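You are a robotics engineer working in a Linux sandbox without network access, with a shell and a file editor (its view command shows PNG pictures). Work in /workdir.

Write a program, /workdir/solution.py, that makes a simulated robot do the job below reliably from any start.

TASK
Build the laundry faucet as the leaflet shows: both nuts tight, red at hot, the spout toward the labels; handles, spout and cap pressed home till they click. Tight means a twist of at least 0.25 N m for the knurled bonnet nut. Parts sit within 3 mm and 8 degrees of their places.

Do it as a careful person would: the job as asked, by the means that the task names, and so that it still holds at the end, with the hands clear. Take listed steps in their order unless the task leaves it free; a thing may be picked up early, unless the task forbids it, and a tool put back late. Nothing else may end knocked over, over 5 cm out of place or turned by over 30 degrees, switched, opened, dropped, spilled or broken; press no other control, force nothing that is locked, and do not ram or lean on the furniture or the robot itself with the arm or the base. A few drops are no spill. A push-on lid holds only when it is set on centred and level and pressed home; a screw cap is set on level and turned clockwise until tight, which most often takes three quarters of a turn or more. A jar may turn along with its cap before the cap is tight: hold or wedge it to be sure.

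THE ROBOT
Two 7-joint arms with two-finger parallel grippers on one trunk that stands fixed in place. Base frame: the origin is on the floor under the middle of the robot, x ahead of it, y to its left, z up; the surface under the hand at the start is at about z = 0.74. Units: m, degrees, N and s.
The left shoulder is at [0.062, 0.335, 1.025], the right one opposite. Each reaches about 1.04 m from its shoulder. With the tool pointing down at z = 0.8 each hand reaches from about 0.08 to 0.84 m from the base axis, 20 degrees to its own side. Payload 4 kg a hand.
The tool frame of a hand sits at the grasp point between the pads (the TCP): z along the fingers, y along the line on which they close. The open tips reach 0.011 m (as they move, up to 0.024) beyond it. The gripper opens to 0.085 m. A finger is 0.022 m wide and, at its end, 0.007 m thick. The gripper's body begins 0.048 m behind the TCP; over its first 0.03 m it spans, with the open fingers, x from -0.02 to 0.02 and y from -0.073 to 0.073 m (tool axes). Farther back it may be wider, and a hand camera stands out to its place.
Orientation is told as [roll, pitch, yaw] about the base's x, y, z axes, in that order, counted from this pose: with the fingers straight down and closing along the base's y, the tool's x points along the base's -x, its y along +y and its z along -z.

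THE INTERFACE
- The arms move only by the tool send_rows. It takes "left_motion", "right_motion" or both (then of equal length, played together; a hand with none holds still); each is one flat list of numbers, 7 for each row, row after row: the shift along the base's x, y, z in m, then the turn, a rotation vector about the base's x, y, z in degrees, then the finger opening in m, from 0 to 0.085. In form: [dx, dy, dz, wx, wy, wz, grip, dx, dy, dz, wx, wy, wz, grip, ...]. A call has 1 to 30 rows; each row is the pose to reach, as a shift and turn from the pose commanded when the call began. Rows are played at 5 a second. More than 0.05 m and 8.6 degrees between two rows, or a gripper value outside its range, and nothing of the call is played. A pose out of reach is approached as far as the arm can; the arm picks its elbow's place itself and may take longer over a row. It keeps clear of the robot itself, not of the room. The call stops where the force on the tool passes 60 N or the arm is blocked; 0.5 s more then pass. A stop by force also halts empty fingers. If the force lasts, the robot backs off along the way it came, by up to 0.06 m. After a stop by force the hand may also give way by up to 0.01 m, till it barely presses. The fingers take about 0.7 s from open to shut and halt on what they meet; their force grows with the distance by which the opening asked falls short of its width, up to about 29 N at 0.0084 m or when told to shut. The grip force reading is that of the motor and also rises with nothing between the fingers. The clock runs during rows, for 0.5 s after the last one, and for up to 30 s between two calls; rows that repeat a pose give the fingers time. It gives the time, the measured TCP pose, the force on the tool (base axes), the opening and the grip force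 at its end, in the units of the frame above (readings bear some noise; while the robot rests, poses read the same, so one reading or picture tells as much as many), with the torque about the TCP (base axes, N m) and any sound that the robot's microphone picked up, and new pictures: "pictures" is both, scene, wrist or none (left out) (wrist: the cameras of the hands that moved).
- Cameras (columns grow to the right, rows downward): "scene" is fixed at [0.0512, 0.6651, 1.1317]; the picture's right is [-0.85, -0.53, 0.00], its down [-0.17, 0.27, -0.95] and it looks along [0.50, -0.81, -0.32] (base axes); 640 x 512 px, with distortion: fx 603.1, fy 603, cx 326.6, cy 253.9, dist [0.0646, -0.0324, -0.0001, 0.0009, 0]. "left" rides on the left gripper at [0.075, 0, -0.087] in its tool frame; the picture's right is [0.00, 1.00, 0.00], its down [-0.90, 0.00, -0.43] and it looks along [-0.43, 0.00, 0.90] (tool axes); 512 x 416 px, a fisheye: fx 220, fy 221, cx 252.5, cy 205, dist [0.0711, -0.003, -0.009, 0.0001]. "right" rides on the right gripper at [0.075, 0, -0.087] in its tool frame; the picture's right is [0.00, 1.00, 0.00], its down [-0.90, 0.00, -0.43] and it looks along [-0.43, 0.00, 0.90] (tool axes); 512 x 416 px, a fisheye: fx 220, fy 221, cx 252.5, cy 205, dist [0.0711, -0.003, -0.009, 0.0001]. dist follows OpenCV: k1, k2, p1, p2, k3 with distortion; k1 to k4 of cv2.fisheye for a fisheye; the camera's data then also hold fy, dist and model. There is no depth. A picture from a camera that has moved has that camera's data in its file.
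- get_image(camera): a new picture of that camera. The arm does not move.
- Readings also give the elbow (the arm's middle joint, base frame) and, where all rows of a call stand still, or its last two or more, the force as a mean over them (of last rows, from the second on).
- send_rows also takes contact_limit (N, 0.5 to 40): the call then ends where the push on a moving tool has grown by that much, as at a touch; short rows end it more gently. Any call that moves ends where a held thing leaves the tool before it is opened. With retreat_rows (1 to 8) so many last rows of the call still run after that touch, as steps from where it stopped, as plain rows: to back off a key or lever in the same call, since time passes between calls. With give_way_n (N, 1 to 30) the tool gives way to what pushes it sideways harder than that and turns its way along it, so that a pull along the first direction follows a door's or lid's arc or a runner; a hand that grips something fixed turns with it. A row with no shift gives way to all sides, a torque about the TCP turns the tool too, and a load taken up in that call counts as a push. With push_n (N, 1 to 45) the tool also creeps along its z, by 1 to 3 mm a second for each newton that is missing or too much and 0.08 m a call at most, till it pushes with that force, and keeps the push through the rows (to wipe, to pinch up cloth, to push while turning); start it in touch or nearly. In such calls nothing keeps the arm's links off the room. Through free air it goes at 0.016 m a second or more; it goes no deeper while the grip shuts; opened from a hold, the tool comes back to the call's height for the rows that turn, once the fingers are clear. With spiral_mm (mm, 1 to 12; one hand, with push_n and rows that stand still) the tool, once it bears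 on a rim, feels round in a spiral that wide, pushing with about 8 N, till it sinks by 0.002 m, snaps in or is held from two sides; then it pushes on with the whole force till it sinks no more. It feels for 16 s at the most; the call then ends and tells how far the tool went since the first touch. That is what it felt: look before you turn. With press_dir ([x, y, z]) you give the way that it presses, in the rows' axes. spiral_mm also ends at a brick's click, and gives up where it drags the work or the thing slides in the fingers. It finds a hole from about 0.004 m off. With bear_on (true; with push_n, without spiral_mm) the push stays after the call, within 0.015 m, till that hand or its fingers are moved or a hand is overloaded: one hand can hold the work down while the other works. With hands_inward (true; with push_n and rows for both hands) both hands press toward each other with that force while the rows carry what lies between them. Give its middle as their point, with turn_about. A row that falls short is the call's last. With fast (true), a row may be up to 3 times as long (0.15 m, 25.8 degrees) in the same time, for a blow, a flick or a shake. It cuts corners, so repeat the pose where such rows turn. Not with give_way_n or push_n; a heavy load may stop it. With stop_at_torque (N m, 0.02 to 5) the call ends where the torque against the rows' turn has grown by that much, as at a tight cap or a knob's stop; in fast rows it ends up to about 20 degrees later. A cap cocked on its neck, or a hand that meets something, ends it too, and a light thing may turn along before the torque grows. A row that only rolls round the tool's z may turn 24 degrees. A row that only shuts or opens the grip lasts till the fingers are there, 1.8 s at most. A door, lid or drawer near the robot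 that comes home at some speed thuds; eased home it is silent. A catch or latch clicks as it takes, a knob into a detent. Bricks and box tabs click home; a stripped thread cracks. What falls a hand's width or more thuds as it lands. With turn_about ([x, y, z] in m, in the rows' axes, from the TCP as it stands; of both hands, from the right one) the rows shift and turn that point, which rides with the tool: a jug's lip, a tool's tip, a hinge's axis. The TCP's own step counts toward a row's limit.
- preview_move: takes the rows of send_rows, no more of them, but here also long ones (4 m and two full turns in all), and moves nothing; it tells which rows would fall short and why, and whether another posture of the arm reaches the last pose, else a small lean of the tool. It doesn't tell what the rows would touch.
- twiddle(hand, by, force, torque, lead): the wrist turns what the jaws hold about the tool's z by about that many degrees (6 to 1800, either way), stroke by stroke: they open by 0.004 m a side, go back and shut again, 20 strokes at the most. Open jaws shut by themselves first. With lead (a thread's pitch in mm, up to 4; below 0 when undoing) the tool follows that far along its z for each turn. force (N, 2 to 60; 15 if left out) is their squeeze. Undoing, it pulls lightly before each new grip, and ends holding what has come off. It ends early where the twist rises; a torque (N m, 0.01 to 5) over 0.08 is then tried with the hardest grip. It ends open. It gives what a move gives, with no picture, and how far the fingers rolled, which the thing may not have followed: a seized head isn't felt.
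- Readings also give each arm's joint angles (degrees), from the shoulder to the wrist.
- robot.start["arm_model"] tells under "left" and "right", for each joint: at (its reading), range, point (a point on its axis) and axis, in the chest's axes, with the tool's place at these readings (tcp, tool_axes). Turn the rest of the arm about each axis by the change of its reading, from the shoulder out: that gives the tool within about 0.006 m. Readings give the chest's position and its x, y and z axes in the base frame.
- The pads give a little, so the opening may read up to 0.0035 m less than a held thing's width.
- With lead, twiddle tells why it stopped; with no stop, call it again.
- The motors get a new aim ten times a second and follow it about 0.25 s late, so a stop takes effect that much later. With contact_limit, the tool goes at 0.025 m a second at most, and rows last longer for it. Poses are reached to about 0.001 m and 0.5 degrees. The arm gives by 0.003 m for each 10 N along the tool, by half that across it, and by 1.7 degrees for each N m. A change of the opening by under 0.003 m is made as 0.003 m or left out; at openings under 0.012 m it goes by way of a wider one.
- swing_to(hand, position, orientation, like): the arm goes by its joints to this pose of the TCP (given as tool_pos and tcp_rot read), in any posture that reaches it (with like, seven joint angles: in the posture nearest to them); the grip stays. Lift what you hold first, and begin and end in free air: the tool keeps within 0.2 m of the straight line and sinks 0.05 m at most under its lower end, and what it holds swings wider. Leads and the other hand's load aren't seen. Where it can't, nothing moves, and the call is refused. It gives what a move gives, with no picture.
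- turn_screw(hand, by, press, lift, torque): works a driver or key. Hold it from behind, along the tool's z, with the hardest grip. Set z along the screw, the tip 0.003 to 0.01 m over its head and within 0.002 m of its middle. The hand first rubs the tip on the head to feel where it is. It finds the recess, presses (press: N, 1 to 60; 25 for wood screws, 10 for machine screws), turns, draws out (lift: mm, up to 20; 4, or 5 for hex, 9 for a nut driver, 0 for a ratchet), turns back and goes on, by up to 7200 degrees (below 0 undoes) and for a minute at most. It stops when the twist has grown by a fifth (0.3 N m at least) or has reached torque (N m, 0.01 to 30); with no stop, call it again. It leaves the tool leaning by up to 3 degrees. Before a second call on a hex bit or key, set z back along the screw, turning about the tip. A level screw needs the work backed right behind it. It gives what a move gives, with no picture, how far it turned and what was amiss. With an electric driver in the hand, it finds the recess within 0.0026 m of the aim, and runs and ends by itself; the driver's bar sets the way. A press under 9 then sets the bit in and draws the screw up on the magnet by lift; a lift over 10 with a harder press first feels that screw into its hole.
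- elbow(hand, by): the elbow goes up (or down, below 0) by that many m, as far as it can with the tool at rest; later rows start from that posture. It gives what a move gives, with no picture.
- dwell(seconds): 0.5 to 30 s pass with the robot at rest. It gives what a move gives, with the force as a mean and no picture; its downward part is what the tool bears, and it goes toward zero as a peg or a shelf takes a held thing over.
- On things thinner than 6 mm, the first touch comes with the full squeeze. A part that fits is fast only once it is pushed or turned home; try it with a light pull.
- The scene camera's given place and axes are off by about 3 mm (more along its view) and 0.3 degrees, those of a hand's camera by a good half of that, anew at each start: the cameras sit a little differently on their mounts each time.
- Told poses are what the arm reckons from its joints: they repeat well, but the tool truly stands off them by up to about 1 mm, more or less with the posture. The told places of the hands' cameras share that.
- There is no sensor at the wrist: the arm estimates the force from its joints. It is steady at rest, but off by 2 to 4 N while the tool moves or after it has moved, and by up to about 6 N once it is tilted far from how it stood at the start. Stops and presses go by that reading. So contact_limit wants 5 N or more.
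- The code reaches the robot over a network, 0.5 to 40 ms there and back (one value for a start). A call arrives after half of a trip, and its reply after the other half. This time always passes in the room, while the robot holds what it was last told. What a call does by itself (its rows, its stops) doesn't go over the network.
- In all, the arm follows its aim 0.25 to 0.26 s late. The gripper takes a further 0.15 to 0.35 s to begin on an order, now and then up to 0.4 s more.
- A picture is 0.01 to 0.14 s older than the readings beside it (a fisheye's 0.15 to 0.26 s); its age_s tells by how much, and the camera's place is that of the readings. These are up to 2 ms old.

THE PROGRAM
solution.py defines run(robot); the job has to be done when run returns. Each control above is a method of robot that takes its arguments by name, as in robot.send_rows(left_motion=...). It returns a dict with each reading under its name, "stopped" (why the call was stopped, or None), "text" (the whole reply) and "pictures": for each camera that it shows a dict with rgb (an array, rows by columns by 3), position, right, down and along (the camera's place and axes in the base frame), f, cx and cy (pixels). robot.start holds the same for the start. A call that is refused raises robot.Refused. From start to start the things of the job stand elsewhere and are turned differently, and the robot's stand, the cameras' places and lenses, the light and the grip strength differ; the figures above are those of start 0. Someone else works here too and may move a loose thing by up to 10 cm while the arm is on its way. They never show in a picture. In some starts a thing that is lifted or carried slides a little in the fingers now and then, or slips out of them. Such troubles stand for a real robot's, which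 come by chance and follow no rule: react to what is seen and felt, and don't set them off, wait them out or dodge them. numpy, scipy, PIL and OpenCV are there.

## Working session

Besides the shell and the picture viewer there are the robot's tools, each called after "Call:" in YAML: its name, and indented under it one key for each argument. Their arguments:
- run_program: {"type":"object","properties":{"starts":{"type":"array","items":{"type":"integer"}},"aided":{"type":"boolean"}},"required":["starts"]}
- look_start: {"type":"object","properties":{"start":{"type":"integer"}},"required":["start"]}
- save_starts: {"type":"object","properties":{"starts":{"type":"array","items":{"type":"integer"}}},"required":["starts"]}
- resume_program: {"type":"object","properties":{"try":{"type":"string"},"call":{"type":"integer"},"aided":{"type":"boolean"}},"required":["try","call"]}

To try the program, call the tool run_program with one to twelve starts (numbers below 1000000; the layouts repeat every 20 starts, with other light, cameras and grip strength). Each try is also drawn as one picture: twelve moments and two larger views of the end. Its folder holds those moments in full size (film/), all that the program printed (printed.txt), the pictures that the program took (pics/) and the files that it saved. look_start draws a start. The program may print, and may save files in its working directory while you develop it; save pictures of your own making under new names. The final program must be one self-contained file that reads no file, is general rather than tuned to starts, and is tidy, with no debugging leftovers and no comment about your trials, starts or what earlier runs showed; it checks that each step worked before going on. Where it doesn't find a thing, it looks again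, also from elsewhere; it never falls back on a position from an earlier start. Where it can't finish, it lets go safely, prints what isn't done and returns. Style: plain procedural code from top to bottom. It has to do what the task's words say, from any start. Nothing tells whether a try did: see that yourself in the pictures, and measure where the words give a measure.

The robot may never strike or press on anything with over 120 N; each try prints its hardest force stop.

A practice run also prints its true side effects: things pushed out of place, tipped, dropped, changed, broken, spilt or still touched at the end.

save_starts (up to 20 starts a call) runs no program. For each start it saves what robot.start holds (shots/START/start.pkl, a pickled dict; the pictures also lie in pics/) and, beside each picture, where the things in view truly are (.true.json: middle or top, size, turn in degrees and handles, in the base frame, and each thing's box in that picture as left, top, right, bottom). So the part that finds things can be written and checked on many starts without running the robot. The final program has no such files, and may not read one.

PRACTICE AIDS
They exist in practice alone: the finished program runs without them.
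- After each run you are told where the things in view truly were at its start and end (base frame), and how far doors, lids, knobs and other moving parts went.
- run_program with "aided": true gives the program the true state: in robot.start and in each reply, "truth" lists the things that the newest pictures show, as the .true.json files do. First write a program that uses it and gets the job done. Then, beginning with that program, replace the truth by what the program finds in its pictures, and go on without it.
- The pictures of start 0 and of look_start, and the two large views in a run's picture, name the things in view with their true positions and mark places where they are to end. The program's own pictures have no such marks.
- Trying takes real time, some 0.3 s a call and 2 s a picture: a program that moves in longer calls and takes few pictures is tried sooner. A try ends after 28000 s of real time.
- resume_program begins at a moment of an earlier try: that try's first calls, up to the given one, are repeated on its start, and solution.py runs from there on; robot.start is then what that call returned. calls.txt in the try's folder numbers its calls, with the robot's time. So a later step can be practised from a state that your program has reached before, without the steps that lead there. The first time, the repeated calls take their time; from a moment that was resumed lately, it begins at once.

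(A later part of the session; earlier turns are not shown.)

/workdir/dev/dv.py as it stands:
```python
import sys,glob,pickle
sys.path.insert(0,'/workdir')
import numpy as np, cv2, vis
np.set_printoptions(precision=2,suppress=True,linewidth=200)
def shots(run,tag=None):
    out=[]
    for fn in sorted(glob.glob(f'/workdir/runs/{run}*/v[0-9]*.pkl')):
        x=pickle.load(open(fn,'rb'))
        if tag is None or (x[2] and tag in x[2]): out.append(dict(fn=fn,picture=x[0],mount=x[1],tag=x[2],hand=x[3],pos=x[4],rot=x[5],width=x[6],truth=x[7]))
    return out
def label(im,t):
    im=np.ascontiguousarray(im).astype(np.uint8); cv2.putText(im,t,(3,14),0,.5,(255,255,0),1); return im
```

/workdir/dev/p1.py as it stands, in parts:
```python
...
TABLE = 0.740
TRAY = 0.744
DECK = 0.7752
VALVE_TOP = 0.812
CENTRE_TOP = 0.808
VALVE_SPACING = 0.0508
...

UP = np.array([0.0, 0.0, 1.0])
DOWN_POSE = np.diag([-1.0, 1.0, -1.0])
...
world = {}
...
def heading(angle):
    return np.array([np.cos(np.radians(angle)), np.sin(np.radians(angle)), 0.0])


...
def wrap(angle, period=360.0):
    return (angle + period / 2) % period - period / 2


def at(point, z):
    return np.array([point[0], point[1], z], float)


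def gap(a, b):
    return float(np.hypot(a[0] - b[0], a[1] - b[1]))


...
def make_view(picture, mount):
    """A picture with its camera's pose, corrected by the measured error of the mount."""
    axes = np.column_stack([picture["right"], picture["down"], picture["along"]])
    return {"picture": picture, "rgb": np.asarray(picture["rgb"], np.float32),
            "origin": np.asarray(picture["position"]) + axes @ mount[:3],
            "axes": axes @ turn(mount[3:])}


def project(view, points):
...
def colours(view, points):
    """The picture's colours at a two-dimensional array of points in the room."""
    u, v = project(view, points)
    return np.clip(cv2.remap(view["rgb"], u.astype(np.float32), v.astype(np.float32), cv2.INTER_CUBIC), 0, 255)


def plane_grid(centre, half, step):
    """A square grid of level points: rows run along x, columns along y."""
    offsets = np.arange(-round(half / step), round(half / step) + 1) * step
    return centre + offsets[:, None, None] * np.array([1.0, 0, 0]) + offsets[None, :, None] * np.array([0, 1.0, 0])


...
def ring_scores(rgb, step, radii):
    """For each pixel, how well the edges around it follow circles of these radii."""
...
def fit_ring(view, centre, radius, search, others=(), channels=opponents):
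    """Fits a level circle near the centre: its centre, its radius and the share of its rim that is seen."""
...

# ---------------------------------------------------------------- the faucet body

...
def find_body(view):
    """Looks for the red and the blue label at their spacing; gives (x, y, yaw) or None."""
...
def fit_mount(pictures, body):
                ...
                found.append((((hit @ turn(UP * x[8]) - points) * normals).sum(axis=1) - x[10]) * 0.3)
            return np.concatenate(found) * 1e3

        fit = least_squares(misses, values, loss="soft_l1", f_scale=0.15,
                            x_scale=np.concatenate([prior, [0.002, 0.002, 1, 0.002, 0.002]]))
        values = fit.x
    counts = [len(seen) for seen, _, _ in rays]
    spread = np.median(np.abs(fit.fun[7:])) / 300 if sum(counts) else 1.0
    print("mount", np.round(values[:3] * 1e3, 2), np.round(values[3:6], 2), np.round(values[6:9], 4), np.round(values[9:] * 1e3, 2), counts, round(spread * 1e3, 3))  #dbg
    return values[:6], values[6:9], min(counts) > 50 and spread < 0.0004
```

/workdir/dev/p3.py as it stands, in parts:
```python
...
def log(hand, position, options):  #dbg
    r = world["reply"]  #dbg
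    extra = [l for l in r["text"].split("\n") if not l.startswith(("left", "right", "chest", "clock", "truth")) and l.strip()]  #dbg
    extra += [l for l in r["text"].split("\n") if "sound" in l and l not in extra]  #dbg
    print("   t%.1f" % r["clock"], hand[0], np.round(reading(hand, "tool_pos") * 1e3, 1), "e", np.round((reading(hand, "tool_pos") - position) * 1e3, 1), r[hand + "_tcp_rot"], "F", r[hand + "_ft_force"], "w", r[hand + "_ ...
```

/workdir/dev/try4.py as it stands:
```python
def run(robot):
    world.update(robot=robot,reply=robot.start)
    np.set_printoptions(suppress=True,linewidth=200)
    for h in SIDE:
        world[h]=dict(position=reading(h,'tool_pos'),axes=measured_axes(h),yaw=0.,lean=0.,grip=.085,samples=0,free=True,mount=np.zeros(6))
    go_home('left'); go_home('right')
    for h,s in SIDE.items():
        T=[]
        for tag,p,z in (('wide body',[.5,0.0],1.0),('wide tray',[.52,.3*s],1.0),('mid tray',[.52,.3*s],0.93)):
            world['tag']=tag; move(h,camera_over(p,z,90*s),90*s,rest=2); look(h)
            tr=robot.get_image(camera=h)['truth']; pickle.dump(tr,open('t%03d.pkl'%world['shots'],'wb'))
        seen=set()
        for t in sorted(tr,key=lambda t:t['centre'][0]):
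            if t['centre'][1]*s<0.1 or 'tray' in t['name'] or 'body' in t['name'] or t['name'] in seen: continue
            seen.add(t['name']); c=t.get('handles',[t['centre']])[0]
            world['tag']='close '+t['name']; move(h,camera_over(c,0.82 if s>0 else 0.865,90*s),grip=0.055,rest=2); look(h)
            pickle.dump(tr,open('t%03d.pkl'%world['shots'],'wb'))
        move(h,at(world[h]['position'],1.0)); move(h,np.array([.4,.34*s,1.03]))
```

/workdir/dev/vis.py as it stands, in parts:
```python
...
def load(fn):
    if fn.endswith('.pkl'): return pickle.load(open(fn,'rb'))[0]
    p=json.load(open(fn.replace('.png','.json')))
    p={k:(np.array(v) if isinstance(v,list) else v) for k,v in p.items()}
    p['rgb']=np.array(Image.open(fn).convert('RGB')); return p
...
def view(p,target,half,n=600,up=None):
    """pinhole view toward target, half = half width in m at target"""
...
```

```bash
cd /workdir/dev; python3 - <<'E'
s=open('p1.py').read()
a=s.index('UP = np.array')
table='''# Per part: its height; the level and radii of the rims that show from above; how far over its foot the
# finger tips grip it; its width in the fingers; the height of its foot where it meets the mouth of its place,
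# where the hand stops lowering it, and when home; the radius and height of the rim that marks its place.
FIELDS = ("hand", "height", "level", "radii", "tips", "width", "mouth", "rest", "home", "mark")
PARTS = {name: dict(zip(FIELDS, row)) for name, row in {
    "seat": ("left", .009, .0085, (.00985,), .0035, .0192, .812, .809, .792, (.01415, .812)),
    "cartridge": ("left", .040, .015, (.00987,), .027, .008, .812, .801, .801, (.01415, .812)),
    "nut": ("left", .017, .016, (.01855, .007), .004, .0381, .841, .810, .804, (.01415, .812)),
    "collar": ("right", .0175, .017, (.01735, .0137), .007, .0348, .808, .792, .792, (.0128, .808)),
    "handle": ("left", .029, .029, (.0187, .0072), .010, .0381, .841, .828, .827, (.01855, .820)),
    "red plug": ("right", .016, .015, (.0093,), .0095, .0189, .856, .849, .849, (.00715, .856)),
    "blue plug": ("right", .016, .015, (.0093,), .0095, .0189, .856, .849, .849, (.00715, .856)),
    "spout": ("right", .084, .084, (.00715, .012), .0695, .024, .8095, .7937, .792, (.0128, .808)),
    "float": ("right", .023, .022, (.0069,), .015, .0139, .876, .8625, .862, (.00715, .876)),
    "cap": ("right", .032, .026, (.015,), .010, .0308, .885, .8635, .862, (.00715, .876)),
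}.items()}

PLACES = {"hot": -VALVE_SPACING, "middle": 0.0, "cold": VALVE_SPACING}
STEPS = [("seat", "hot"), ("seat", "cold"), ("cartridge", "hot"), ("cartridge", "cold"),
         ("nut", "hot"), ("nut", "cold"), ("collar", "middle"), ("handle", "hot"), ("handle", "cold"),
         ("red plug", "hot"), ("blue plug", "cold"), ("spout", "middle"), ("float", "middle"), ("cap", "middle")]

'''
s=s[:a]+table+s[a:]
s=s.replace("DECK = 0.7752\n","DECK = 0.7752\nPLATE = 0.792\n")
s=s.replace('    print("mount",','    note("mount",')
open('p1.py','w').write(s)
E
cat > p2.py <<'E'


# ---------------------------------------------------------------- the loose parts

def body_heights(points):
    """The height of the faucet, as far as it is built, under these points; zero beside it."""
    body = world["body"]
    along, across = ((points - at(body, 0)) @ heading(body[2] + angle) for angle in (0, 90))
    heights = np.where((np.abs(along) < 0.1) & (np.abs(across) < 0.06), DECK, 0.0)
    heights[np.hypot(np.maximum(np.abs(along) - VALVE_SPACING, 0), across) < 0.028] = PLATE
    for place, top in world["tops"].items():
        heights[np.hypot(along - PLACES[place], across) < 0.02] = top
    if ("spout", "middle") in world["done"]:
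        heights[(np.abs(along) < 0.013) & (across < -0.02) & (across > -0.142)] = 0.863
    return heights


def band_colour(view, centre, inner, outer):
    """The median colour between two circles."""
    spokes = np.array([heading(angle) for angle in range(0, 360, 10)])
    points = centre + np.linspace(inner, outer, 4)[:, None, None] * spokes
    return np.median(colours(view, points).reshape(-1, 3), axis=0) + 1.0


def tint(colour):
    red, blue = colour[0] / colour[1], colour[2] / colour[1]
    if blue > 1.25 and red < 0.95:
        return "blue"
    if red > 1.35 and blue > 0.7:
        return "red"
    if blue < 0.62 and red > 1.0:
        return "yellow"
    if blue < 0.87 and red > 1.05:
        return "wood"
    return "teal" if red < 0.89 else "grey"


def colours_fit(view, name, centre):
    """Whether the colours in and around this rim are those of the named part."""
    radius = max(PARTS[name]["radii"])
    core = band_colour(view, centre, 0.0005, min(0.33 * radius, 0.0045))
    rim = band_colour(view, centre, 0.78 * radius, 0.92 * radius)
    around = band_colour(view, centre, radius + 0.006, radius + 0.016)
    if name == "seat":
        return rim.mean() < 0.7 * around.mean() and core.mean() < 0.8 * around.mean()
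    if name == "cartridge":
        return tint(core) in ("yellow", "red") and tint(rim) in ("grey", "wood")
    if name == "float":
        return tint(core) == "yellow"
    if name.endswith("plug"):
        return tint(core) == name.split()[0]
    if name == "cap":
        return tint(rim) == tint(core) == "grey" and core.mean() > 0.45 * rim.mean()
    return tint(rim) == "grey" and (name == "spout" or core.mean() < 0.8 * rim.mean())


def tube_direction(view, hub, angles):
    """The direction, among these, in which the spout's tube leaves the top of its hub, and how clearly."""
    reach, beside = np.arange(0.024, 0.112, 0.002), np.arange(-0.010, 0.0101, 0.0005)
    energies, clarities = [], []
    for angle in angles:
        axis = hub + reach[:, None] * (heading(angle) + 0.19 * UP) - 0.043 * UP
        strip = colours(view, axis[:, None] + beside[None, :, None] * heading(angle + 90)).mean(axis=2)
        slopes = np.diff(np.log(strip + 20), axis=1)
        energies.append(np.mean(slopes.mean(axis=0) ** 2))
        clarities.append(energies[-1] / (np.mean(slopes ** 2) + 0.002))
    best = int(np.argmax(energies))
    return float(angles[best]), float(clarities[best])


def spot_parts(view):
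    """Everything in the view that may be an upright part: (name, middle of its foot), the likeliest first."""
    step, found = 0.001, []
    flat = plane_grid(at(view["origin"], 0), 0.85 * (view["origin"][2] - TRAY), step)
    floor = np.maximum(body_heights(flat), TRAY)
    for name, part in PARTS.items():
        if all(done in world["done"] for done in STEPS if done[0] == name):
            continue
        grid = flat + (floor[..., None] + part["level"]) * UP
        scores = ring_scores(colours(view, grid), step, part["radii"])
        scores[floor > PLATE] = 0
        peaks = (scores > 0.42) & (scores == cv2.dilate(scores, np.ones((25, 25), np.uint8)))
        for centre, score in zip(grid[peaks], scores[peaks]):
            radius, foot = max(part["radii"]), centre - part["level"] * UP
            ground = tint(band_colour(view, foot, radius + 0.008, radius + 0.022))
            if foot[2] < DECK - 0.001 and ground not in ("teal", "wood") or not colours_fit(view, name, centre):
                continue
            if name == "spout" and tube_direction(view, centre, np.arange(0, 360, 2))[1] < 0.25:
                continue
            if foot[2] < DECK - 0.001 and ground == "wood":
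                foot = view["origin"] + (centre - view["origin"]) * (
                    1 + (TRAY - TABLE) / (view["origin"][2] - centre[2])) - part["level"] * UP
            found.append((score, name, foot))
    return [(name, foot) for _, name, foot in sorted(found, key=lambda item: -item[0])]


def measure_part(view, name, foot, search):
    """The exact middle of the foot of this part, standing near here and seen from above, or None."""
    part = PARTS[name]
    centre, radius, share = fit_ring(view, foot + part["level"] * UP, part["radii"][0], search, part["radii"][1:])
    note("  measure", name, np.round(centre, 4), round((radius - part["radii"][0]) * 1e3, 2), round(share, 2), colours_fit(view, name, centre))  #dbg
    if share > 0.4 and abs(radius - part["radii"][0]) < 0.00055:
        return centre - part["level"] * UP
    return None
E
cat > hdr.py <<'E'
import sys,time; sys.path.insert(0,'/workdir/dev')
from dv import *
def note(*a): 
    if globals().get('V'): print(*a)
exec(open('/workdir/dev/p1.py').read()); exec(open('/workdir/dev/p2.py').read())
TN={'rubber valve seat':'seat','valve cartridge':'cartridge','knurled bonnet nut':'nut','faucet handle':'handle','red index plug':'red plug','blue index plug':'blue plug','breaker float':'float','breaker cap':'cap','spout collar':'collar','swing spout':'spout'}
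E
cat > /tmp/z.py <<'E'
exec(open('/workdir/dev/hdr.py').read())
from collections import Counter
C=Counter(); TB=[]; t0=time.time(); n=0
for st in (21,23,24,25,26,28,29,30,31,33,36,39):
  S=shots(f'008_start{st}')
  allt={}
  for s in S:
    for t in pickle.load(open(s['fn'].replace('/v0','/t0'),'rb')): allt[(t['name'],round(t['centre'][1],2))]=t
  tb=[t for t in allt.values() if t['name']=='faucet body'][0]
  world.update(body=np.array(tb['centre'][:2]+[tb['yaw']]),tops=dict(hot=.812,middle=.808,cold=.812),done=[])
  tr=[(TN[t['name']],at(t.get('handles',[t['centre']])[0],TRAY),t) for t in allt.values() if t['name'] in TN]
  for s in S:
    v=make_view(s['picture'],np.zeros(6))
    if s['tag']=='wide body':
        b=find_body(v); C['body',b is not None]+=1; continue
    F=spot_parts(v); n+=1
    for nm,c,t in tr:
        cc=c+UP*PARTS[nm]['level']; u=project(v,cc); off=gap(c,v['origin'])/(v['origin'][2]-cc[2])
        if u[1]<25 or off>0.6 or u[1]>250: continue
        ok=any(f[0]==nm and gap(f[1],c)<.01 for f in F); C[nm,'hit' if ok else 'MISS']+=1
        if not ok: print('miss',st,s['tag'],nm,round(off,2))
        if nm=='spout':
            f=[f for f in F if f[0]==nm and gap(f[1],c)<.01]
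            if f:
                a,cl=tube_direction(v,f[0][1]+UP*.084,np.arange(0,360,2)); a2,cl2=tube_direction(v,f[0][1]+UP*.084,a+np.arange(-3,3,.25)); TB.append((s['tag'][:11],round(wrap(a2-t['yaw']+90),1),round(cl,2)))
    for f in F:
        if not any(f[0]==nm and gap(f[1],c)<.01 for nm,c,t in tr):
            near=min(tr,key=lambda x:gap(x[1],f[1])); C['FALSE',f[0],near[0] if gap(near[1],f[1])<.04 else 'none']+=1
            if gap(near[1],f[1])>=.04: print('false',st,s['tag'],f)
    if 'close' in s['tag']:
        for f in F:
            if gap(f[1],v['origin'])<.012:
                m=measure_part(v,f[0],f[1],.004); C['measure',f[0],TN[s['tag'][6:]],m is not None]+=1
for k in sorted(C,key=str): print(k,C[k])
print(TB); print((time.time()-t0)/n)
E
python3 /tmp/z.py
```

```text
miss 21 close faucet handle nut 0.51
false 21 wide tray ('seat', array([ 0.4 , -0.45,  0.74]))
miss 21 close breaker cap red plug 0.36
false 21 close breaker float ('seat', array([ 0.38, -0.48,  0.74]))
miss 23 close knurled bonnet nut handle 0.56
false 23 wide tray ('float', array([ 0.52, -0.46,  0.74]))
false 23 wide tray ('seat', array([ 0.52, -0.46,  0.74]))
false 24 wide tray ('cap', array([ 0.34, -0.29,  0.74]))
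false 25 close faucet handle ('cap', array([0.65, 0.21, 0.74]))
false 25 mid tray ('cap', array([ 0.41, -0.33,  0.74]))
false 25 close breaker float ('float', array([ 0.42, -0.33,  0.74]))
false 25 close spout collar ('seat', array([ 0.4 , -0.35,  0.74]))
false 26 mid tray ('cap', array([0.73, 0.15, 0.74]))
miss 26 close faucet handle nut 0.51
false 26 wide tray ('float', array([ 0.46, -0.4 ,  0.74]))
false 26 mid tray ('collar', array([ 0.46, -0.4 ,  0.74]))
miss 26 close swing spout spout 0.01
false 26 close spout collar ('spout', array([ 0.75, -0.22,  0.74]))
false 28 wide tray ('red plug', array([0.65, 0.16, 0.78]))
false 28 mid tray ('seat', array([ 0.73, -0.31,  0.74]))
false 28 close breaker float ('spout', array([ 0.77, -0.15,  0.74]))
false 28 close breaker float ('seat', array([ 0.73, -0.35,  0.74]))
false 31 wide tray ('float', array([ 0.58, -0.38,  0.74]))
miss 33 close swing spout spout 0.01
false 33 close spout collar ('float', array([ 0.55, -0.46,  0.74]))
false 36 close spout collar ('float', array([ 0.5 , -0.44,  0.74]))
false 39 close valve cartridge ('cap', array([0.34, 0.17, 0.74]))
false 39 wide tray ('float', array([ 0.43, -0.39,  0.74]))
false 39 mid tray ('float', array([ 0.43, -0.39,  0.74]))
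false 39 close blue index plug ('cap', array([ 0.32, -0.23,  0.74]))
false 39 close breaker cap ('seat', array([ 0.44, -0.42,  0.74]))
false 39 close breaker float ('seat', array([ 0.42, -0.42,  0.74]))
false 39 close breaker float ('float', array([ 0.43, -0.39,  0.74]))
('FALSE', 'blue plug', 'blue plug') 2
('FALSE', 'blue plug', 'seat') 1
('FALSE', 'cap', 'handle') 17
('FALSE', 'cap', 'none') 6
('FALSE', 'cap', 'nut') 3
('FALSE', 'cap', 'spout') 7
('FALSE', 'cartridge', 'float') 48
('FALSE', 'cartridge', 'seat') 5
('FALSE', 'collar', 'cap') 6
('FALSE', 'collar', 'none') 1
('FALSE', 'collar', 'spout') 18
('FALSE', 'float', 'cartridge') 120
('FALSE', 'float', 'none') 9
('FALSE', 'handle', 'collar') 17
('FALSE', 'handle', 'nut') 126
('FALSE', 'handle', 'spout') 16
('FALSE', 'nut', 'cap') 2
('FALSE', 'nut', 'collar') 29
('FALSE', 'nut', 'handle') 79
('FALSE', 'nut', 'spout') 13
('FALSE', 'red plug', 'none') 1
('FALSE', 'red plug', 'seat') 5
('FALSE', 'seat', 'blue plug') 1
('FALSE', 'seat', 'cap') 2
('FALSE', 'seat', 'cartridge') 8
('FALSE', 'seat', 'collar') 56
('FALSE', 'seat', 'none') 8
('FALSE', 'seat', 'seat') 1
('FALSE', 'seat', 'spout') 7
('FALSE', 'spout', 'collar') 1
('FALSE', 'spout', 'none') 2
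('blue plug', 'hit') 54
('body', False) 3
('body', True) 21
('cap', 'hit') 68
('cartridge', 'hit') 84
('collar', 'hit') 40
('float', 'hit') 56
('handle', 'MISS') 1
('handle', 'hit') 51
('measure', 'blue plug', 'blue plug', True) 12
('measure', 'cap', 'cap', True) 12
('measure', 'cap', 'nut', False) 2
('measure', 'cap', 'spout', True) 1
('measure', 'cartridge', 'cartridge', True) 12
('measure', 'cartridge', 'float', False) 1
('measure', 'collar', 'cap', False) 2
('measure', 'collar', 'collar', True) 12
('measure', 'collar', 'spout', False) 6
('measure', 'collar', 'spout', True) 6
('measure', 'float', 'cartridge', False) 9
('measure', 'float', 'cartridge', True) 3
('measure', 'float', 'float', True) 12
('measure', 'handle', 'handle', True) 12
('measure', 'handle', 'nut', False) 8
('measure', 'handle', 'nut', True) 4
('measure', 'handle', 'spout', True) 12
('measure', 'nut', 'cap', False) 1
('measure', 'nut', 'collar', False) 4
('measure', 'nut', 'handle', False) 8
('measure', 'nut', 'nut', True) 12
('measure', 'nut', 'spout', False) 3
('measure', 'nut', 'spout', True) 6
('measure', 'red plug', 'red plug', True) 12
('measure', 'seat', 'collar', False) 9
('measure', 'seat', 'collar', True) 3
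('measure', 'seat', 'seat', True) 12
('measure', 'seat', 'spout', False) 3
('measure', 'spout', 'spout', True) 10
('nut', 'MISS') 2
('nut', 'hit') 83
('red plug', 'MISS') 1
('red plug', 'hit') 51
('seat', 'hit') 64
('spout', 'MISS') 2
('spout', 'hit') 20
[('close swing', 0.0, 0.35), ('close swing', 0.5, 0.4), ('wide tray', -0.2, 0.3), ('mid tray', 0.5, 0.4), ('close swing', 1.2, 0.26), ('wide tray', 0.5, 0.32), ('mid tray', 0.0, 0.49), ('close swing', -0.2, 0.41), ('wide tray', 0.0, 0.38), ('wide tray', -0.2, 0.51), ('close swing', 0.5, 0.25), ('wide tray', 0.0, 0.56), ('mid tray', -0.2, 0.6), ('close swing', 0.5, 0.37), ('close swing', 0.8, 0.36), ('close swing', -0.5, 0.39), ('close swing', -0.5, 0.36), ('wide tray', 0.0, 0.49), ('mid tray', -0.5, 0.44), ('close swing', -0.2, 0.34)]
0.5110886551084972
```

```bash
cd /workdir; ls; ls dev runs; cat dev/p1.py
```

```text
dev
pics
runs
shots
solution.py
start0
tab.py
tab.txt
dev:
base.py
cal0.py
cal1.py
dv.py
hdr.py
p1.py
p2.py
p3.py
t1.py
t2.py
try1.py
try2.py
try3.py
try4.py
vis.py

runs:
002_start0
003_start0
004_start0
005_start0
006_start0
007_start0
007_start12
007_start2
007_start7
008_start21
008_start23
008_start24
008_start25
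008_start26
008_start28
008_start29
008_start30
008_start31
008_start33
008_start36
008_start39
"""Builds the laundry faucet in the leaflet's order, guided by the hand cameras."""
import cv2
import numpy as np
from scipy.ndimage import gaussian_filter1d
from scipy.optimize import least_squares
from scipy.spatial.transform import Rotation

# ---------------------------------------------------------------- dimensions (m)

TABLE = 0.740
TRAY = 0.744
DECK = 0.7752
PLATE = 0.792
VALVE_TOP = 0.812
CENTRE_TOP = 0.808
VALVE_SPACING = 0.0508
LABEL_OFFSET = 0.044
LABEL_HALF = (0.0201, 0.0111)

# Per part: its height; the level and radii of the rims that show from above; how far over its foot the
# finger tips grip it; its width in the fingers; the height of its foot where it meets the mouth of its place,
# where the hand stops lowering it, and when home; the radius and height of the rim that marks its place.
FIELDS = ("hand", "height", "level", "radii", "tips", "width", "mouth", "rest", "home", "mark")
PARTS = {name: dict(zip(FIELDS, row)) for name, row in {
    "seat": ("left", .009, .0085, (.00985,), .0035, .0192, .812, .809, .792, (.01415, .812)),
    "cartridge": ("left", .040, .015, (.00987,), .027, .008, .812, .801, .801, (.01415, .812)),
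    "nut": ("left", .017, .016, (.01855, .007), .004, .0381, .841, .810, .804, (.01415, .812)),
    "collar": ("right", .0175, .017, (.01735, .0137), .007, .0348, .808, .792, .792, (.0128, .808)),
    "handle": ("left", .029, .029, (.0187, .0072), .010, .0381, .841, .828, .827, (.01855, .820)),
    "red plug": ("right", .016, .015, (.0093,), .0095, .0189, .856, .849, .849, (.00715, .856)),
    "blue plug": ("right", .016, .015, (.0093,), .0095, .0189, .856, .849, .849, (.00715, .856)),
    "spout": ("right", .084, .084, (.00715, .012), .0695, .024, .8095, .7937, .792, (.0128, .808)),
    "float": ("right", .023, .022, (.0069,), .015, .0139, .876, .8625, .862, (.00715, .876)),
    "cap": ("right", .032, .026, (.015,), .010, .0308, .885, .8635, .862, (.00715, .876)),
}.items()}

PLACES = {"hot": -VALVE_SPACING, "middle": 0.0, "cold": VALVE_SPACING}
STEPS = [("seat", "hot"), ("seat", "cold"), ("cartridge", "hot"), ("cartridge", "cold"),
         ("nut", "hot"), ("nut", "cold"), ("collar", "middle"), ("handle", "hot"), ("handle", "cold"),
         ("red plug", "hot"), ("blue plug", "cold"), ("spout", "middle"), ("float", "middle"), ("cap", "middle")]

UP = np.array([0.0, 0.0, 1.0])
DOWN_POSE = np.diag([-1.0, 1.0, -1.0])
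CAMERA_IN_TOOL = np.array([0.075, 0.0, -0.087])
SIDE = {"left": 1, "right": -1}

world = {}


def turn(vector):
    """Rotation matrix of a rotation vector given in degrees."""
    return Rotation.from_rotvec(np.asarray(vector, float), degrees=True).as_matrix()


def heading(angle):
    return np.array([np.cos(np.radians(angle)), np.sin(np.radians(angle)), 0.0])


def bearing(vector):
    return float(np.degrees(np.arctan2(vector[1], vector[0])))


def wrap(angle, period=360.0):
    return (angle + period / 2) % period - period / 2


def at(point, z):
    return np.array([point[0], point[1], z], float)


def gap(a, b):
    return float(np.hypot(a[0] - b[0], a[1] - b[1]))


# ---------------------------------------------------------------- cameras

def make_view(picture, mount):
    """A picture with its camera's pose, corrected by the measured error of the mount."""
    axes = np.column_stack([picture["right"], picture["down"], picture["along"]])
    return {"picture": picture, "rgb": np.asarray(picture["rgb"], np.float32),
            "origin": np.asarray(picture["position"]) + axes @ mount[:3],
            "axes": axes @ turn(mount[3:])}


def project(view, points):
    picture = view["picture"]
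    local = (np.asarray(points) - view["origin"]) @ view["axes"]
    radius = np.hypot(local[..., 0], local[..., 1]) + 1e-12
    angle = np.arctan2(radius, local[..., 2])
    k, square = picture["dist"], angle * angle
    scale = angle * (1 + square * (k[0] + square * (k[1] + square * (k[2] + square * k[3])))) / radius
    return (picture["cx"] + picture["f"] * scale * local[..., 0],
            picture["cy"] + picture["fy"] * scale * local[..., 1])


def colours(view, points):
    """The picture's colours at a two-dimensional array of points in the room."""
    u, v = project(view, points)
    return np.clip(cv2.remap(view["rgb"], u.astype(np.float32), v.astype(np.float32), cv2.INTER_CUBIC), 0, 255)


def plane_grid(centre, half, step):
    """A square grid of level points: rows run along x, columns along y."""
    offsets = np.arange(-round(half / step), round(half / step) + 1) * step
    return centre + offsets[:, None, None] * np.array([1.0, 0, 0]) + offsets[None, :, None] * np.array([0, 1.0, 0])


def opponents(rgb):
    """Brightness and two colour differences."""
    r, g, b = rgb[..., 0], rgb[..., 1], rgb[..., 2]
    return np.stack([(r + g + b) / 6, r - g, (r + g) / 2 - b], axis=-1)


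def find_edges(view, points, normals, span, channels=opponents):
    """How far along its normal the strongest edge lies from each point, and its strength."""
    step = 1e-4
    offsets = np.arange(-span - 6 * step, span + 6.5 * step, step)
    line = channels(colours(view, points[:, None] + offsets[None, :, None] * normals[:, None]))
    slope = gaussian_filter1d(line, 2.0, axis=1, order=1, mode="nearest")[:, 6:-6]
    slope = np.linalg.norm(slope, axis=2) if slope.ndim == 3 else -slope
    best = slope.argmax(axis=1)
    peak = np.clip(best, 1, slope.shape[1] - 2)
    before, top, after = (slope[np.arange(len(points)), peak + i] for i in (-1, 0, 1))
    fine = np.clip(0.5 * (before - after) / np.minimum(before - 2 * top + after, -1e-9), -1, 1)
    return offsets[peak + 6] + fine * step, np.where(best == peak, top, 0.0)


def robust_solve(matrix, values, weights, scale):
    """Linear least squares that leaves outliers aside."""
    now = weights
    for width in (4, 2, 1, 1, 1, 1):
        normal = matrix.T @ (matrix * now[:, None]) + 1e-3 * np.eye(matrix.shape[1])
        solution = np.linalg.solve(normal, matrix.T @ (values * now))
        misses = matrix @ solution - values
        now = weights / (1 + (misses / (width * scale)) ** 2)
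    return solution, misses


def ring_scores(rgb, step, radii):
    """For each pixel, how well the edges around it follow circles of these radii."""
    smooth = cv2.GaussianBlur(opponents(rgb), (0, 0), max(0.0004 / step, 0.6))
    level = cv2.GaussianBlur(rgb.mean(axis=2), (0, 0), 0.002 / step) + 25
    along_x = cv2.Sobel(smooth, cv2.CV_32F, 0, 1) / (8e3 * step)
    along_y = cv2.Sobel(smooth, cv2.CV_32F, 1, 0) / (8e3 * step)
    xx, yy, xy = (along_x ** 2).sum(2), (along_y ** 2).sum(2), (along_x * along_y).sum(2)
    power = xx + yy + (0.045 * level) ** 2
    reach = int(max(radii) / step + 0.001 / step + 2)
    x, y = np.mgrid[-reach:reach + 1, -reach:reach + 1] * step
    rings = [np.exp(-0.5 * ((np.hypot(x, y) - r) / max(0.0003, 0.5 * step)) ** 2) for r in radii]
    band = sum(ring / ring.sum() for ring in rings) / len(rings)
    twice = 2 * np.arctan2(y, x)
    return (cv2.filter2D((xx - yy) / power, -1, (band * np.cos(twice)).astype(np.float32))
            + cv2.filter2D(2 * xy / power, -1, (band * np.sin(twice)).astype(np.float32)))


def fit_ring(view, centre, radius, search, others=(), channels=opponents):
    """Fits a level circle near the centre: its centre, its radius and the share of its rim that is seen."""
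    step = 0.0004
    grid = plane_grid(centre, search + radius + 0.003, step)
    scores = ring_scores(colours(view, grid), step, (radius,) + tuple(others))
    scores[np.linalg.norm(grid - centre, axis=2) > search] = -1
    centre = grid.reshape(-1, 3)[scores.argmax()].copy()
    normals = np.array([heading(a) for a in range(0, 360, 4)])
    matrix = np.column_stack([normals[:, :2], np.ones(len(normals))])
    for span in (0.0015, 0.0009):
        offsets, strength = find_edges(view, centre + radius * normals, normals, span, channels)
        weights = np.clip(strength / (np.percentile(strength, 60) + 1e-6), 0, 1)
        change, misses = robust_solve(matrix, offsets, weights, 0.00015)
        centre[:2] += change[:2]
        radius += change[2]
    return centre, radius, float(np.mean((np.abs(misses) < 0.0004) & (strength > 0.4)))


# ---------------------------------------------------------------- the faucet body

def body_point(body, along, across, z):
    """A point of the body: along runs from hot to cold, across away from the labels."""
    return at(body[:2], z) + along * heading(body[2]) + across * heading(body[2] + 90)


def label_outline(side):
    """Points and outward normals of a label's rim, in the body's axes."""
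    points, normals = [], []
    for axis in (0, 1):
        for sign in (-1, 1):
            for share in np.linspace(-0.85, 0.85, 24 if axis else 14):
                normal, tangent = np.eye(3)[axis] * sign, np.eye(3)[1 - axis]
                points.append(normal * LABEL_HALF[axis] + tangent * share * LABEL_HALF[1 - axis])
                normals.append(normal)
    return np.array(points) + [side * VALVE_SPACING, -LABEL_OFFSET, DECK], np.array(normals)


def label_edges(view, body, span):
    """The rims of both labels as the view shows them: expected points, normals, offsets, weights."""
    spin, found = turn(UP * body[2]), []
    for side, mix in ((-1, [1.0, -0.25, -0.25]), (1, [-0.25, -0.25, 1.0])):
        points, normals = label_outline(side)
        points, normals = points @ spin.T + at(body, 0), normals @ spin.T
        offsets, strength = find_edges(view, points, normals, span, lambda rgb: rgb @ np.float32(mix))
        rim = points + offsets[:, None] * normals
        inside, outside = colours(view, np.array([rim - 0.0012 * normals, rim + 0.0015 * normals]))
        main, other = (0, 2) if side < 0 else (2, 0)
        real = (inside[:, main] > 1.3 * inside[:, other] + 5) & (outside[:, main] < 0.85 * inside[:, main])
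        found.append((points, normals, offsets, (real & (strength > 0.6)).astype(float)))
    return [np.concatenate(column) for column in zip(*found)]


def fit_body(view, body, spans=(0.004, 0.002, 0.001)):
    """Refines the body's (x, y, yaw) on its labels; also gives the share of their rims that fits."""
    body = np.array(body, float)
    for span in spans:
        points, normals, offsets, weights = label_edges(view, body, span)
        levers = np.cross(points - at(body, DECK), normals)[:, 2]
        outward = (points - at(view["origin"], DECK)) / (view["origin"][2] - DECK)
        matrix = np.column_stack([normals[:, :2], levers / 0.05, (outward * normals).sum(1)])
        matrix = np.vstack([matrix, [0, 0, 0, 0.3]])
        change, misses = robust_solve(matrix, np.append(offsets, 0), np.append(weights, 1), span / 6)
        body += [change[0], change[1], np.degrees(change[2] / 0.05)]
    return body, float(np.mean((np.abs(misses[:-1]) < 0.0005) * weights))


def find_body(view):
    """Looks for the red and the blue label at their spacing; gives (x, y, yaw) or None."""
    step = 0.0015
    grid = plane_grid(at(view["origin"], DECK), 0.42, step)
    rgb = cv2.GaussianBlur(colours(view, grid), (0, 0), 0.7)
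    r, g, b = rgb[..., 0], rgb[..., 1], rgb[..., 2]
    blobs = []
    for mask in ((r > 1.45 * g + 5) & (g < 1.3 * b + 8), (b > 1.15 * g + 5) & (b > 1.4 * r)):
        mask = cv2.morphologyEx(mask.astype(np.uint8), cv2.MORPH_CLOSE, np.ones((7, 7), np.uint8))
        count, labels, stats, _ = cv2.connectedComponentsWithStats(mask)
        areas = stats[:, cv2.CC_STAT_AREA] * step ** 2
        blobs.append([grid[labels == i].mean(axis=0) for i in range(1, count) if 3e-4 < areas[i] < 2e-3])
    best, best_share = None, 0.4
    for hot in blobs[0]:
        for cold in blobs[1]:
            if abs(gap(hot, cold) - 2 * VALVE_SPACING) < 0.016:
                yaw = bearing(cold - hot)
                centre = (hot + cold) / 2 + LABEL_OFFSET * heading(yaw + 90)
                body, share = fit_body(view, [centre[0], centre[1], yaw], (0.008, 0.004, 0.002, 0.0015))
                if share > best_share:
                    best, best_share = body, share
    return best


def fit_mount(pictures, body):
    """Finds the error of a camera's mount from pictures of the labels taken at several wrist angles."""
    values = np.concatenate([np.zeros(6), body, [0.0, 0.0]])
    prior = np.array([0.002] * 3 + [0.2] * 3)
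    for span in (0.005, 0.002, 0.001):
        rays = []
        for picture in pictures:
            view = make_view(picture, values[:6])
            points, normals, offsets, weights = label_edges(view, values[6:9], span)
            keep, back = weights > 0, turn(-UP * values[8])
            seen = (points + offsets[:, None] * normals - view["origin"]) @ view["axes"]
            rays.append((seen[keep], (points[keep] - at(values[6:8], 0)) @ back.T, normals[keep] @ back.T))

        def misses(x):
            found = [x[:6] / prior * 0.0003, [x[9] * 0.3]]
            for picture, (seen, points, normals) in zip(pictures, rays):
                axes = np.column_stack([picture["right"], picture["down"], picture["along"]])
                origin = picture["position"] + axes @ x[:3]
                ray = seen @ (axes @ turn(x[3:6])).T
                hit = origin + ray * ((DECK + x[9] - origin[2]) / ray[:, 2:]) - at(x[6:8], 0)
                found.append((((hit @ turn(UP * x[8]) - points) * normals).sum(axis=1) - x[10]) * 0.3)
            return np.concatenate(found) * 1e3

        fit = least_squares(misses, values, loss="soft_l1", f_scale=0.15,
                            x_scale=np.concatenate([prior, [0.002, 0.002, 1, 0.002, 0.002]]))
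        values = fit.x
    counts = [len(seen) for seen, _, _ in rays]
    spread = np.median(np.abs(fit.fun[7:])) / 300 if sum(counts) else 1.0
    note("mount", np.round(values[:3] * 1e3, 2), np.round(values[3:6], 2), np.round(values[6:9], 4), np.round(values[9:] * 1e3, 2), counts, round(spread * 1e3, 3))  #dbg
    return values[:6], values[6:9], min(counts) > 50 and spread < 0.0004
```

```bash
cd /workdir; cat dev/p2.py; echo ------------; cat dev/p3.py
```

```text
# ---------------------------------------------------------------- the loose parts

def body_heights(points):
    """The height of the faucet, as far as it is built, under these points; zero beside it."""
    body = world["body"]
    along, across = ((points - at(body, 0)) @ heading(body[2] + angle) for angle in (0, 90))
    heights = np.where((np.abs(along) < 0.1) & (np.abs(across) < 0.06), DECK, 0.0)
    heights[np.hypot(np.maximum(np.abs(along) - VALVE_SPACING, 0), across) < 0.028] = PLATE
    for place, top in world["tops"].items():
        heights[np.hypot(along - PLACES[place], across) < 0.02] = top
    if ("spout", "middle") in world["done"]:
        heights[(np.abs(along) < 0.013) & (across < -0.02) & (across > -0.142)] = 0.863
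    return heights


def band_colour(view, centre, inner, outer):
    """The median colour between two circles."""
    spokes = np.array([heading(angle) for angle in range(0, 360, 10)])
    points = centre + np.linspace(inner, outer, 4)[:, None, None] * spokes
    return np.median(colours(view, points).reshape(-1, 3), axis=0) + 1.0


def tint(colour):
    red, blue = colour[0] / colour[1], colour[2] / colour[1]
    if blue > 1.25 and red < 0.95:
        return "blue"
    if red > 1.35 and blue > 0.7:
        return "red"
    if blue < 0.62 and red > 1.0:
        return "yellow"
    if blue < 0.87 and red > 1.05:
        return "wood"
    return "teal" if red < 0.89 else "grey"


def colours_fit(view, name, centre):
    """Whether the colours in and around this rim are those of the named part."""
    radius = max(PARTS[name]["radii"])
    core = band_colour(view, centre, 0.0005, min(0.33 * radius, 0.0045))
    rim = band_colour(view, centre, 0.78 * radius, 0.92 * radius)
    around = band_colour(view, centre, radius + 0.006, radius + 0.016)
    if name == "seat":
        return rim.mean() < 0.7 * around.mean() and core.mean() < 0.8 * around.mean()
    if name == "cartridge":
        return tint(core) in ("yellow", "red") and tint(rim) in ("grey", "wood")
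    if name == "float":
        return tint(core) == "yellow"
    if name.endswith("plug"):
        return tint(core) == name.split()[0]
    if name == "cap":
        return tint(rim) == tint(core) == "grey" and core.mean() > 0.45 * rim.mean()
    return tint(rim) == "grey" and (name == "spout" or core.mean() < 0.8 * rim.mean())


def tube_direction(view, hub, angles):
    """The direction, among these, in which the spout's tube leaves the top of its hub, and how clearly."""
    reach, beside = np.arange(0.024, 0.112, 0.002), np.arange(-0.010, 0.0101, 0.0005)
    energies, clarities = [], []
    for angle in angles:
        axis = hub + reach[:, None] * (heading(angle) + 0.19 * UP) - 0.043 * UP
        strip = colours(view, axis[:, None] + beside[None, :, None] * heading(angle + 90)).mean(axis=2)
        slopes = np.diff(np.log(strip + 20), axis=1)
        energies.append(np.mean(slopes.mean(axis=0) ** 2))
        clarities.append(energies[-1] / (np.mean(slopes ** 2) + 0.002))
    best = int(np.argmax(energies))
    return float(angles[best]), float(clarities[best])


def spot_parts(view):
    """Everything in the view that may be an upright part: (name, middle of its foot), the likeliest first."""
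    step, found = 0.001, []
    flat = plane_grid(at(view["origin"], 0), 0.85 * (view["origin"][2] - TRAY), step)
    floor = np.maximum(body_heights(flat), TRAY)
    for name, part in PARTS.items():
        if all(done in world["done"] for done in STEPS if done[0] == name):
            continue
        grid = flat + (floor[..., None] + part["level"]) * UP
        scores = ring_scores(colours(view, grid), step, part["radii"])
        scores[floor > PLATE] = 0
        peaks = (scores > 0.42) & (scores == cv2.dilate(scores, np.ones((25, 25), np.uint8)))
        for centre, score in zip(grid[peaks], scores[peaks]):
            radius, foot = max(part["radii"]), centre - part["level"] * UP
            ground = tint(band_colour(view, foot, radius + 0.008, radius + 0.022))
            if foot[2] < DECK - 0.001 and ground not in ("teal", "wood") or not colours_fit(view, name, centre):
                continue
            if name == "spout" and tube_direction(view, centre, np.arange(0, 360, 2))[1] < 0.25:
                continue
            if foot[2] < DECK - 0.001 and ground == "wood":
                foot = view["origin"] + (centre - view["origin"]) * (
                    1 + (TRAY - TABLE) / (view["origin"][2] - centre[2])) - part["level"] * UP
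            found.append((score, name, foot))
    return [(name, foot) for _, name, foot in sorted(found, key=lambda item: -item[0])]


def measure_part(view, name, foot, search):
    """The exact middle of the foot of this part, standing near here and seen from above, or None."""
    part = PARTS[name]
    centre, radius, share = fit_ring(view, foot + part["level"] * UP, part["radii"][0], search, part["radii"][1:])
    note("  measure", name, np.round(centre, 4), round((radius - part["radii"][0]) * 1e3, 2), round(share, 2), colours_fit(view, name, centre))  #dbg
    if share > 0.4 and abs(radius - part["radii"][0]) < 0.00055:
        return centre - part["level"] * UP
    return None
------------


# ---------------------------------------------------------------- moving the arms

def tool_axes(yaw, lean=0.0):
    """The tool's axes at this yaw, leaned about the line on which the fingers close."""
    return turn(UP * yaw) @ turn([0, lean, 0]) @ DOWN_POSE


def tip_length(opening):
    """How far the finger tips reach beyond the TCP at this opening."""
    return float(np.interp(opening, [0, 0.02, 0.04, 0.06, 0.085], [0.024, 0.0241, 0.0226, 0.0190, 0.0108]))


def reading(hand, name):
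    return np.array(world["reply"][hand + "_" + name], float)


def measured_axes(hand):
    return Rotation.from_euler("xyz", reading(hand, "tcp_rot"), degrees=True).as_matrix() @ DOWN_POSE


def take_reply(hand, reply, exact):
    """Notes a reply and keeps the estimate of the commanded pose in step with the readings."""
    world["reply"], arm = reply, world[hand]
    position, axes = reading(hand, "tool_pos"), measured_axes(hand)
    if not exact or np.linalg.norm(position - arm["position"]) > 0.003:
        arm["samples"] = 0
        arm["yaw"] += wrap(bearing(axes[:, 1]) - 90 - arm["yaw"])
        arm["position"], arm["axes"] = position, axes
    elif arm["free"]:
        arm["samples"] = min(arm["samples"] + 1, 8)
        error = Rotation.from_matrix(axes @ arm["axes"].T).as_rotvec(degrees=True)
        arm["position"] = arm["position"] + (position - arm["position"]) / arm["samples"]
        arm["axes"] = turn(error / arm["samples"]) @ arm["axes"]
    return reply


def move(hand, position, yaw=None, grip=None, lean=None, step=0.045, rest=0, free=True, **options):
    """Moves the TCP in a straight line; what is left out stays as it is."""
    arm = world[hand]
    yaw, lean = arm["yaw"] if yaw is None else yaw, arm["lean"] if lean is None else lean
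    arm["grip"], arm["free"] = arm["grip"] if grip is None else float(np.clip(grip, 0, 0.085)), free
    start, start_yaw, start_lean = arm["position"], arm["yaw"], arm["lean"]
    angle = np.hypot(yaw - start_yaw, lean - start_lean)
    count = max(1, int(np.ceil(max(np.linalg.norm(position - start) / step, angle / 7.8))))
    for shares in np.array_split(np.arange(1, count + 1) / count, int(np.ceil(count / 22))):
        rows = []
        for share in shares:
            point = start + share * (position - start)
            angles = start_yaw + share * (yaw - start_yaw), start_lean + share * (lean - start_lean)
            spin = Rotation.from_matrix(tool_axes(*angles) @ arm["axes"].T).as_rotvec(degrees=True)
            rows += [*(point - arm["position"]), *spin, arm["grip"]]
        rows += rows[-7:] * (rest if shares[-1] == 1 else 0)
        reply = world["robot"].send_rows(**{hand + "_motion": [float(v) for v in rows]}, pictures="none", **options)
        arm.update(position=point, yaw=angles[0], lean=angles[1], axes=tool_axes(*angles))
        take_reply(hand, reply, not reply["stopped"] and "push_n" not in options)
        log(hand, position, options)  #dbg
        if reply["stopped"]:
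            break
    return reply


def set_grip(hand, opening):
    return move(hand, world[hand]["position"], grip=opening, free=False)


def rise(hand, z, **options):
    position = world[hand]["position"]
    return move(hand, at(position, max(z, position[2])), **options)


def settle(hand, position):
    """Corrects the small error with which the arm reaches a pose."""
    for _ in range(3):
        error = at(position - reading(hand, "tool_pos"), 0)
        if np.linalg.norm(error) < 0.0003:
            break
        move(hand, world[hand]["position"] + error, free=False)


def look(hand):
    picture = world["robot"].get_image(camera=hand)["pictures"][hand]
    world["shots"] = world.get("shots", 0) + 1  #dbg
    pickle.dump((picture, world[hand]["mount"], world.get("tag"), hand, reading(hand, "tool_pos"), reading(hand, "tcp_rot"), reading(hand, "width"), world["reply"].get("truth")), open("v%03d.pkl" % world["shots"], "wb"))  #dbg
    return make_view(picture, world[hand]["mount"])


def camera_over(point, z, yaw):
    """Where the TCP, at this height, has to be for the camera to stand straight over the point."""
    return at(point, z) + CAMERA_IN_TOOL[0] * heading(yaw)


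def go_home(hand):
    """Swings the arm to its waiting place, in a posture that leaves the wrist room to turn."""
    side = SIDE[hand]
    reply = world["robot"].swing_to(hand=hand, position=[0.40, 0.34 * side, 1.03], orientation=[0, 0, 90 * side],
                                    like=[0, 15, 0, 100, 0, 65, 90])
    world[hand].update(yaw=90.0 * side, lean=0.0)
    take_reply(hand, reply, False)
import pickle  #dbg
def log(hand, position, options):  #dbg
    r = world["reply"]  #dbg
    extra = [l for l in r["text"].split("\n") if not l.startswith(("left", "right", "chest", "clock", "truth")) and l.strip()]  #dbg
    extra += [l for l in r["text"].split("\n") if "sound" in l and l not in extra]  #dbg
    print("   t%.1f" % r["clock"], hand[0], np.round(reading(hand, "tool_pos") * 1e3, 1), "e", np.round((reading(hand, "tool_pos") - position) * 1e3, 1), r[hand + "_tcp_rot"], "F", r[hand + "_ft_force"], "w", r[hand + "_width"], options or "", " ".join(extra)[:330])  #dbg
```

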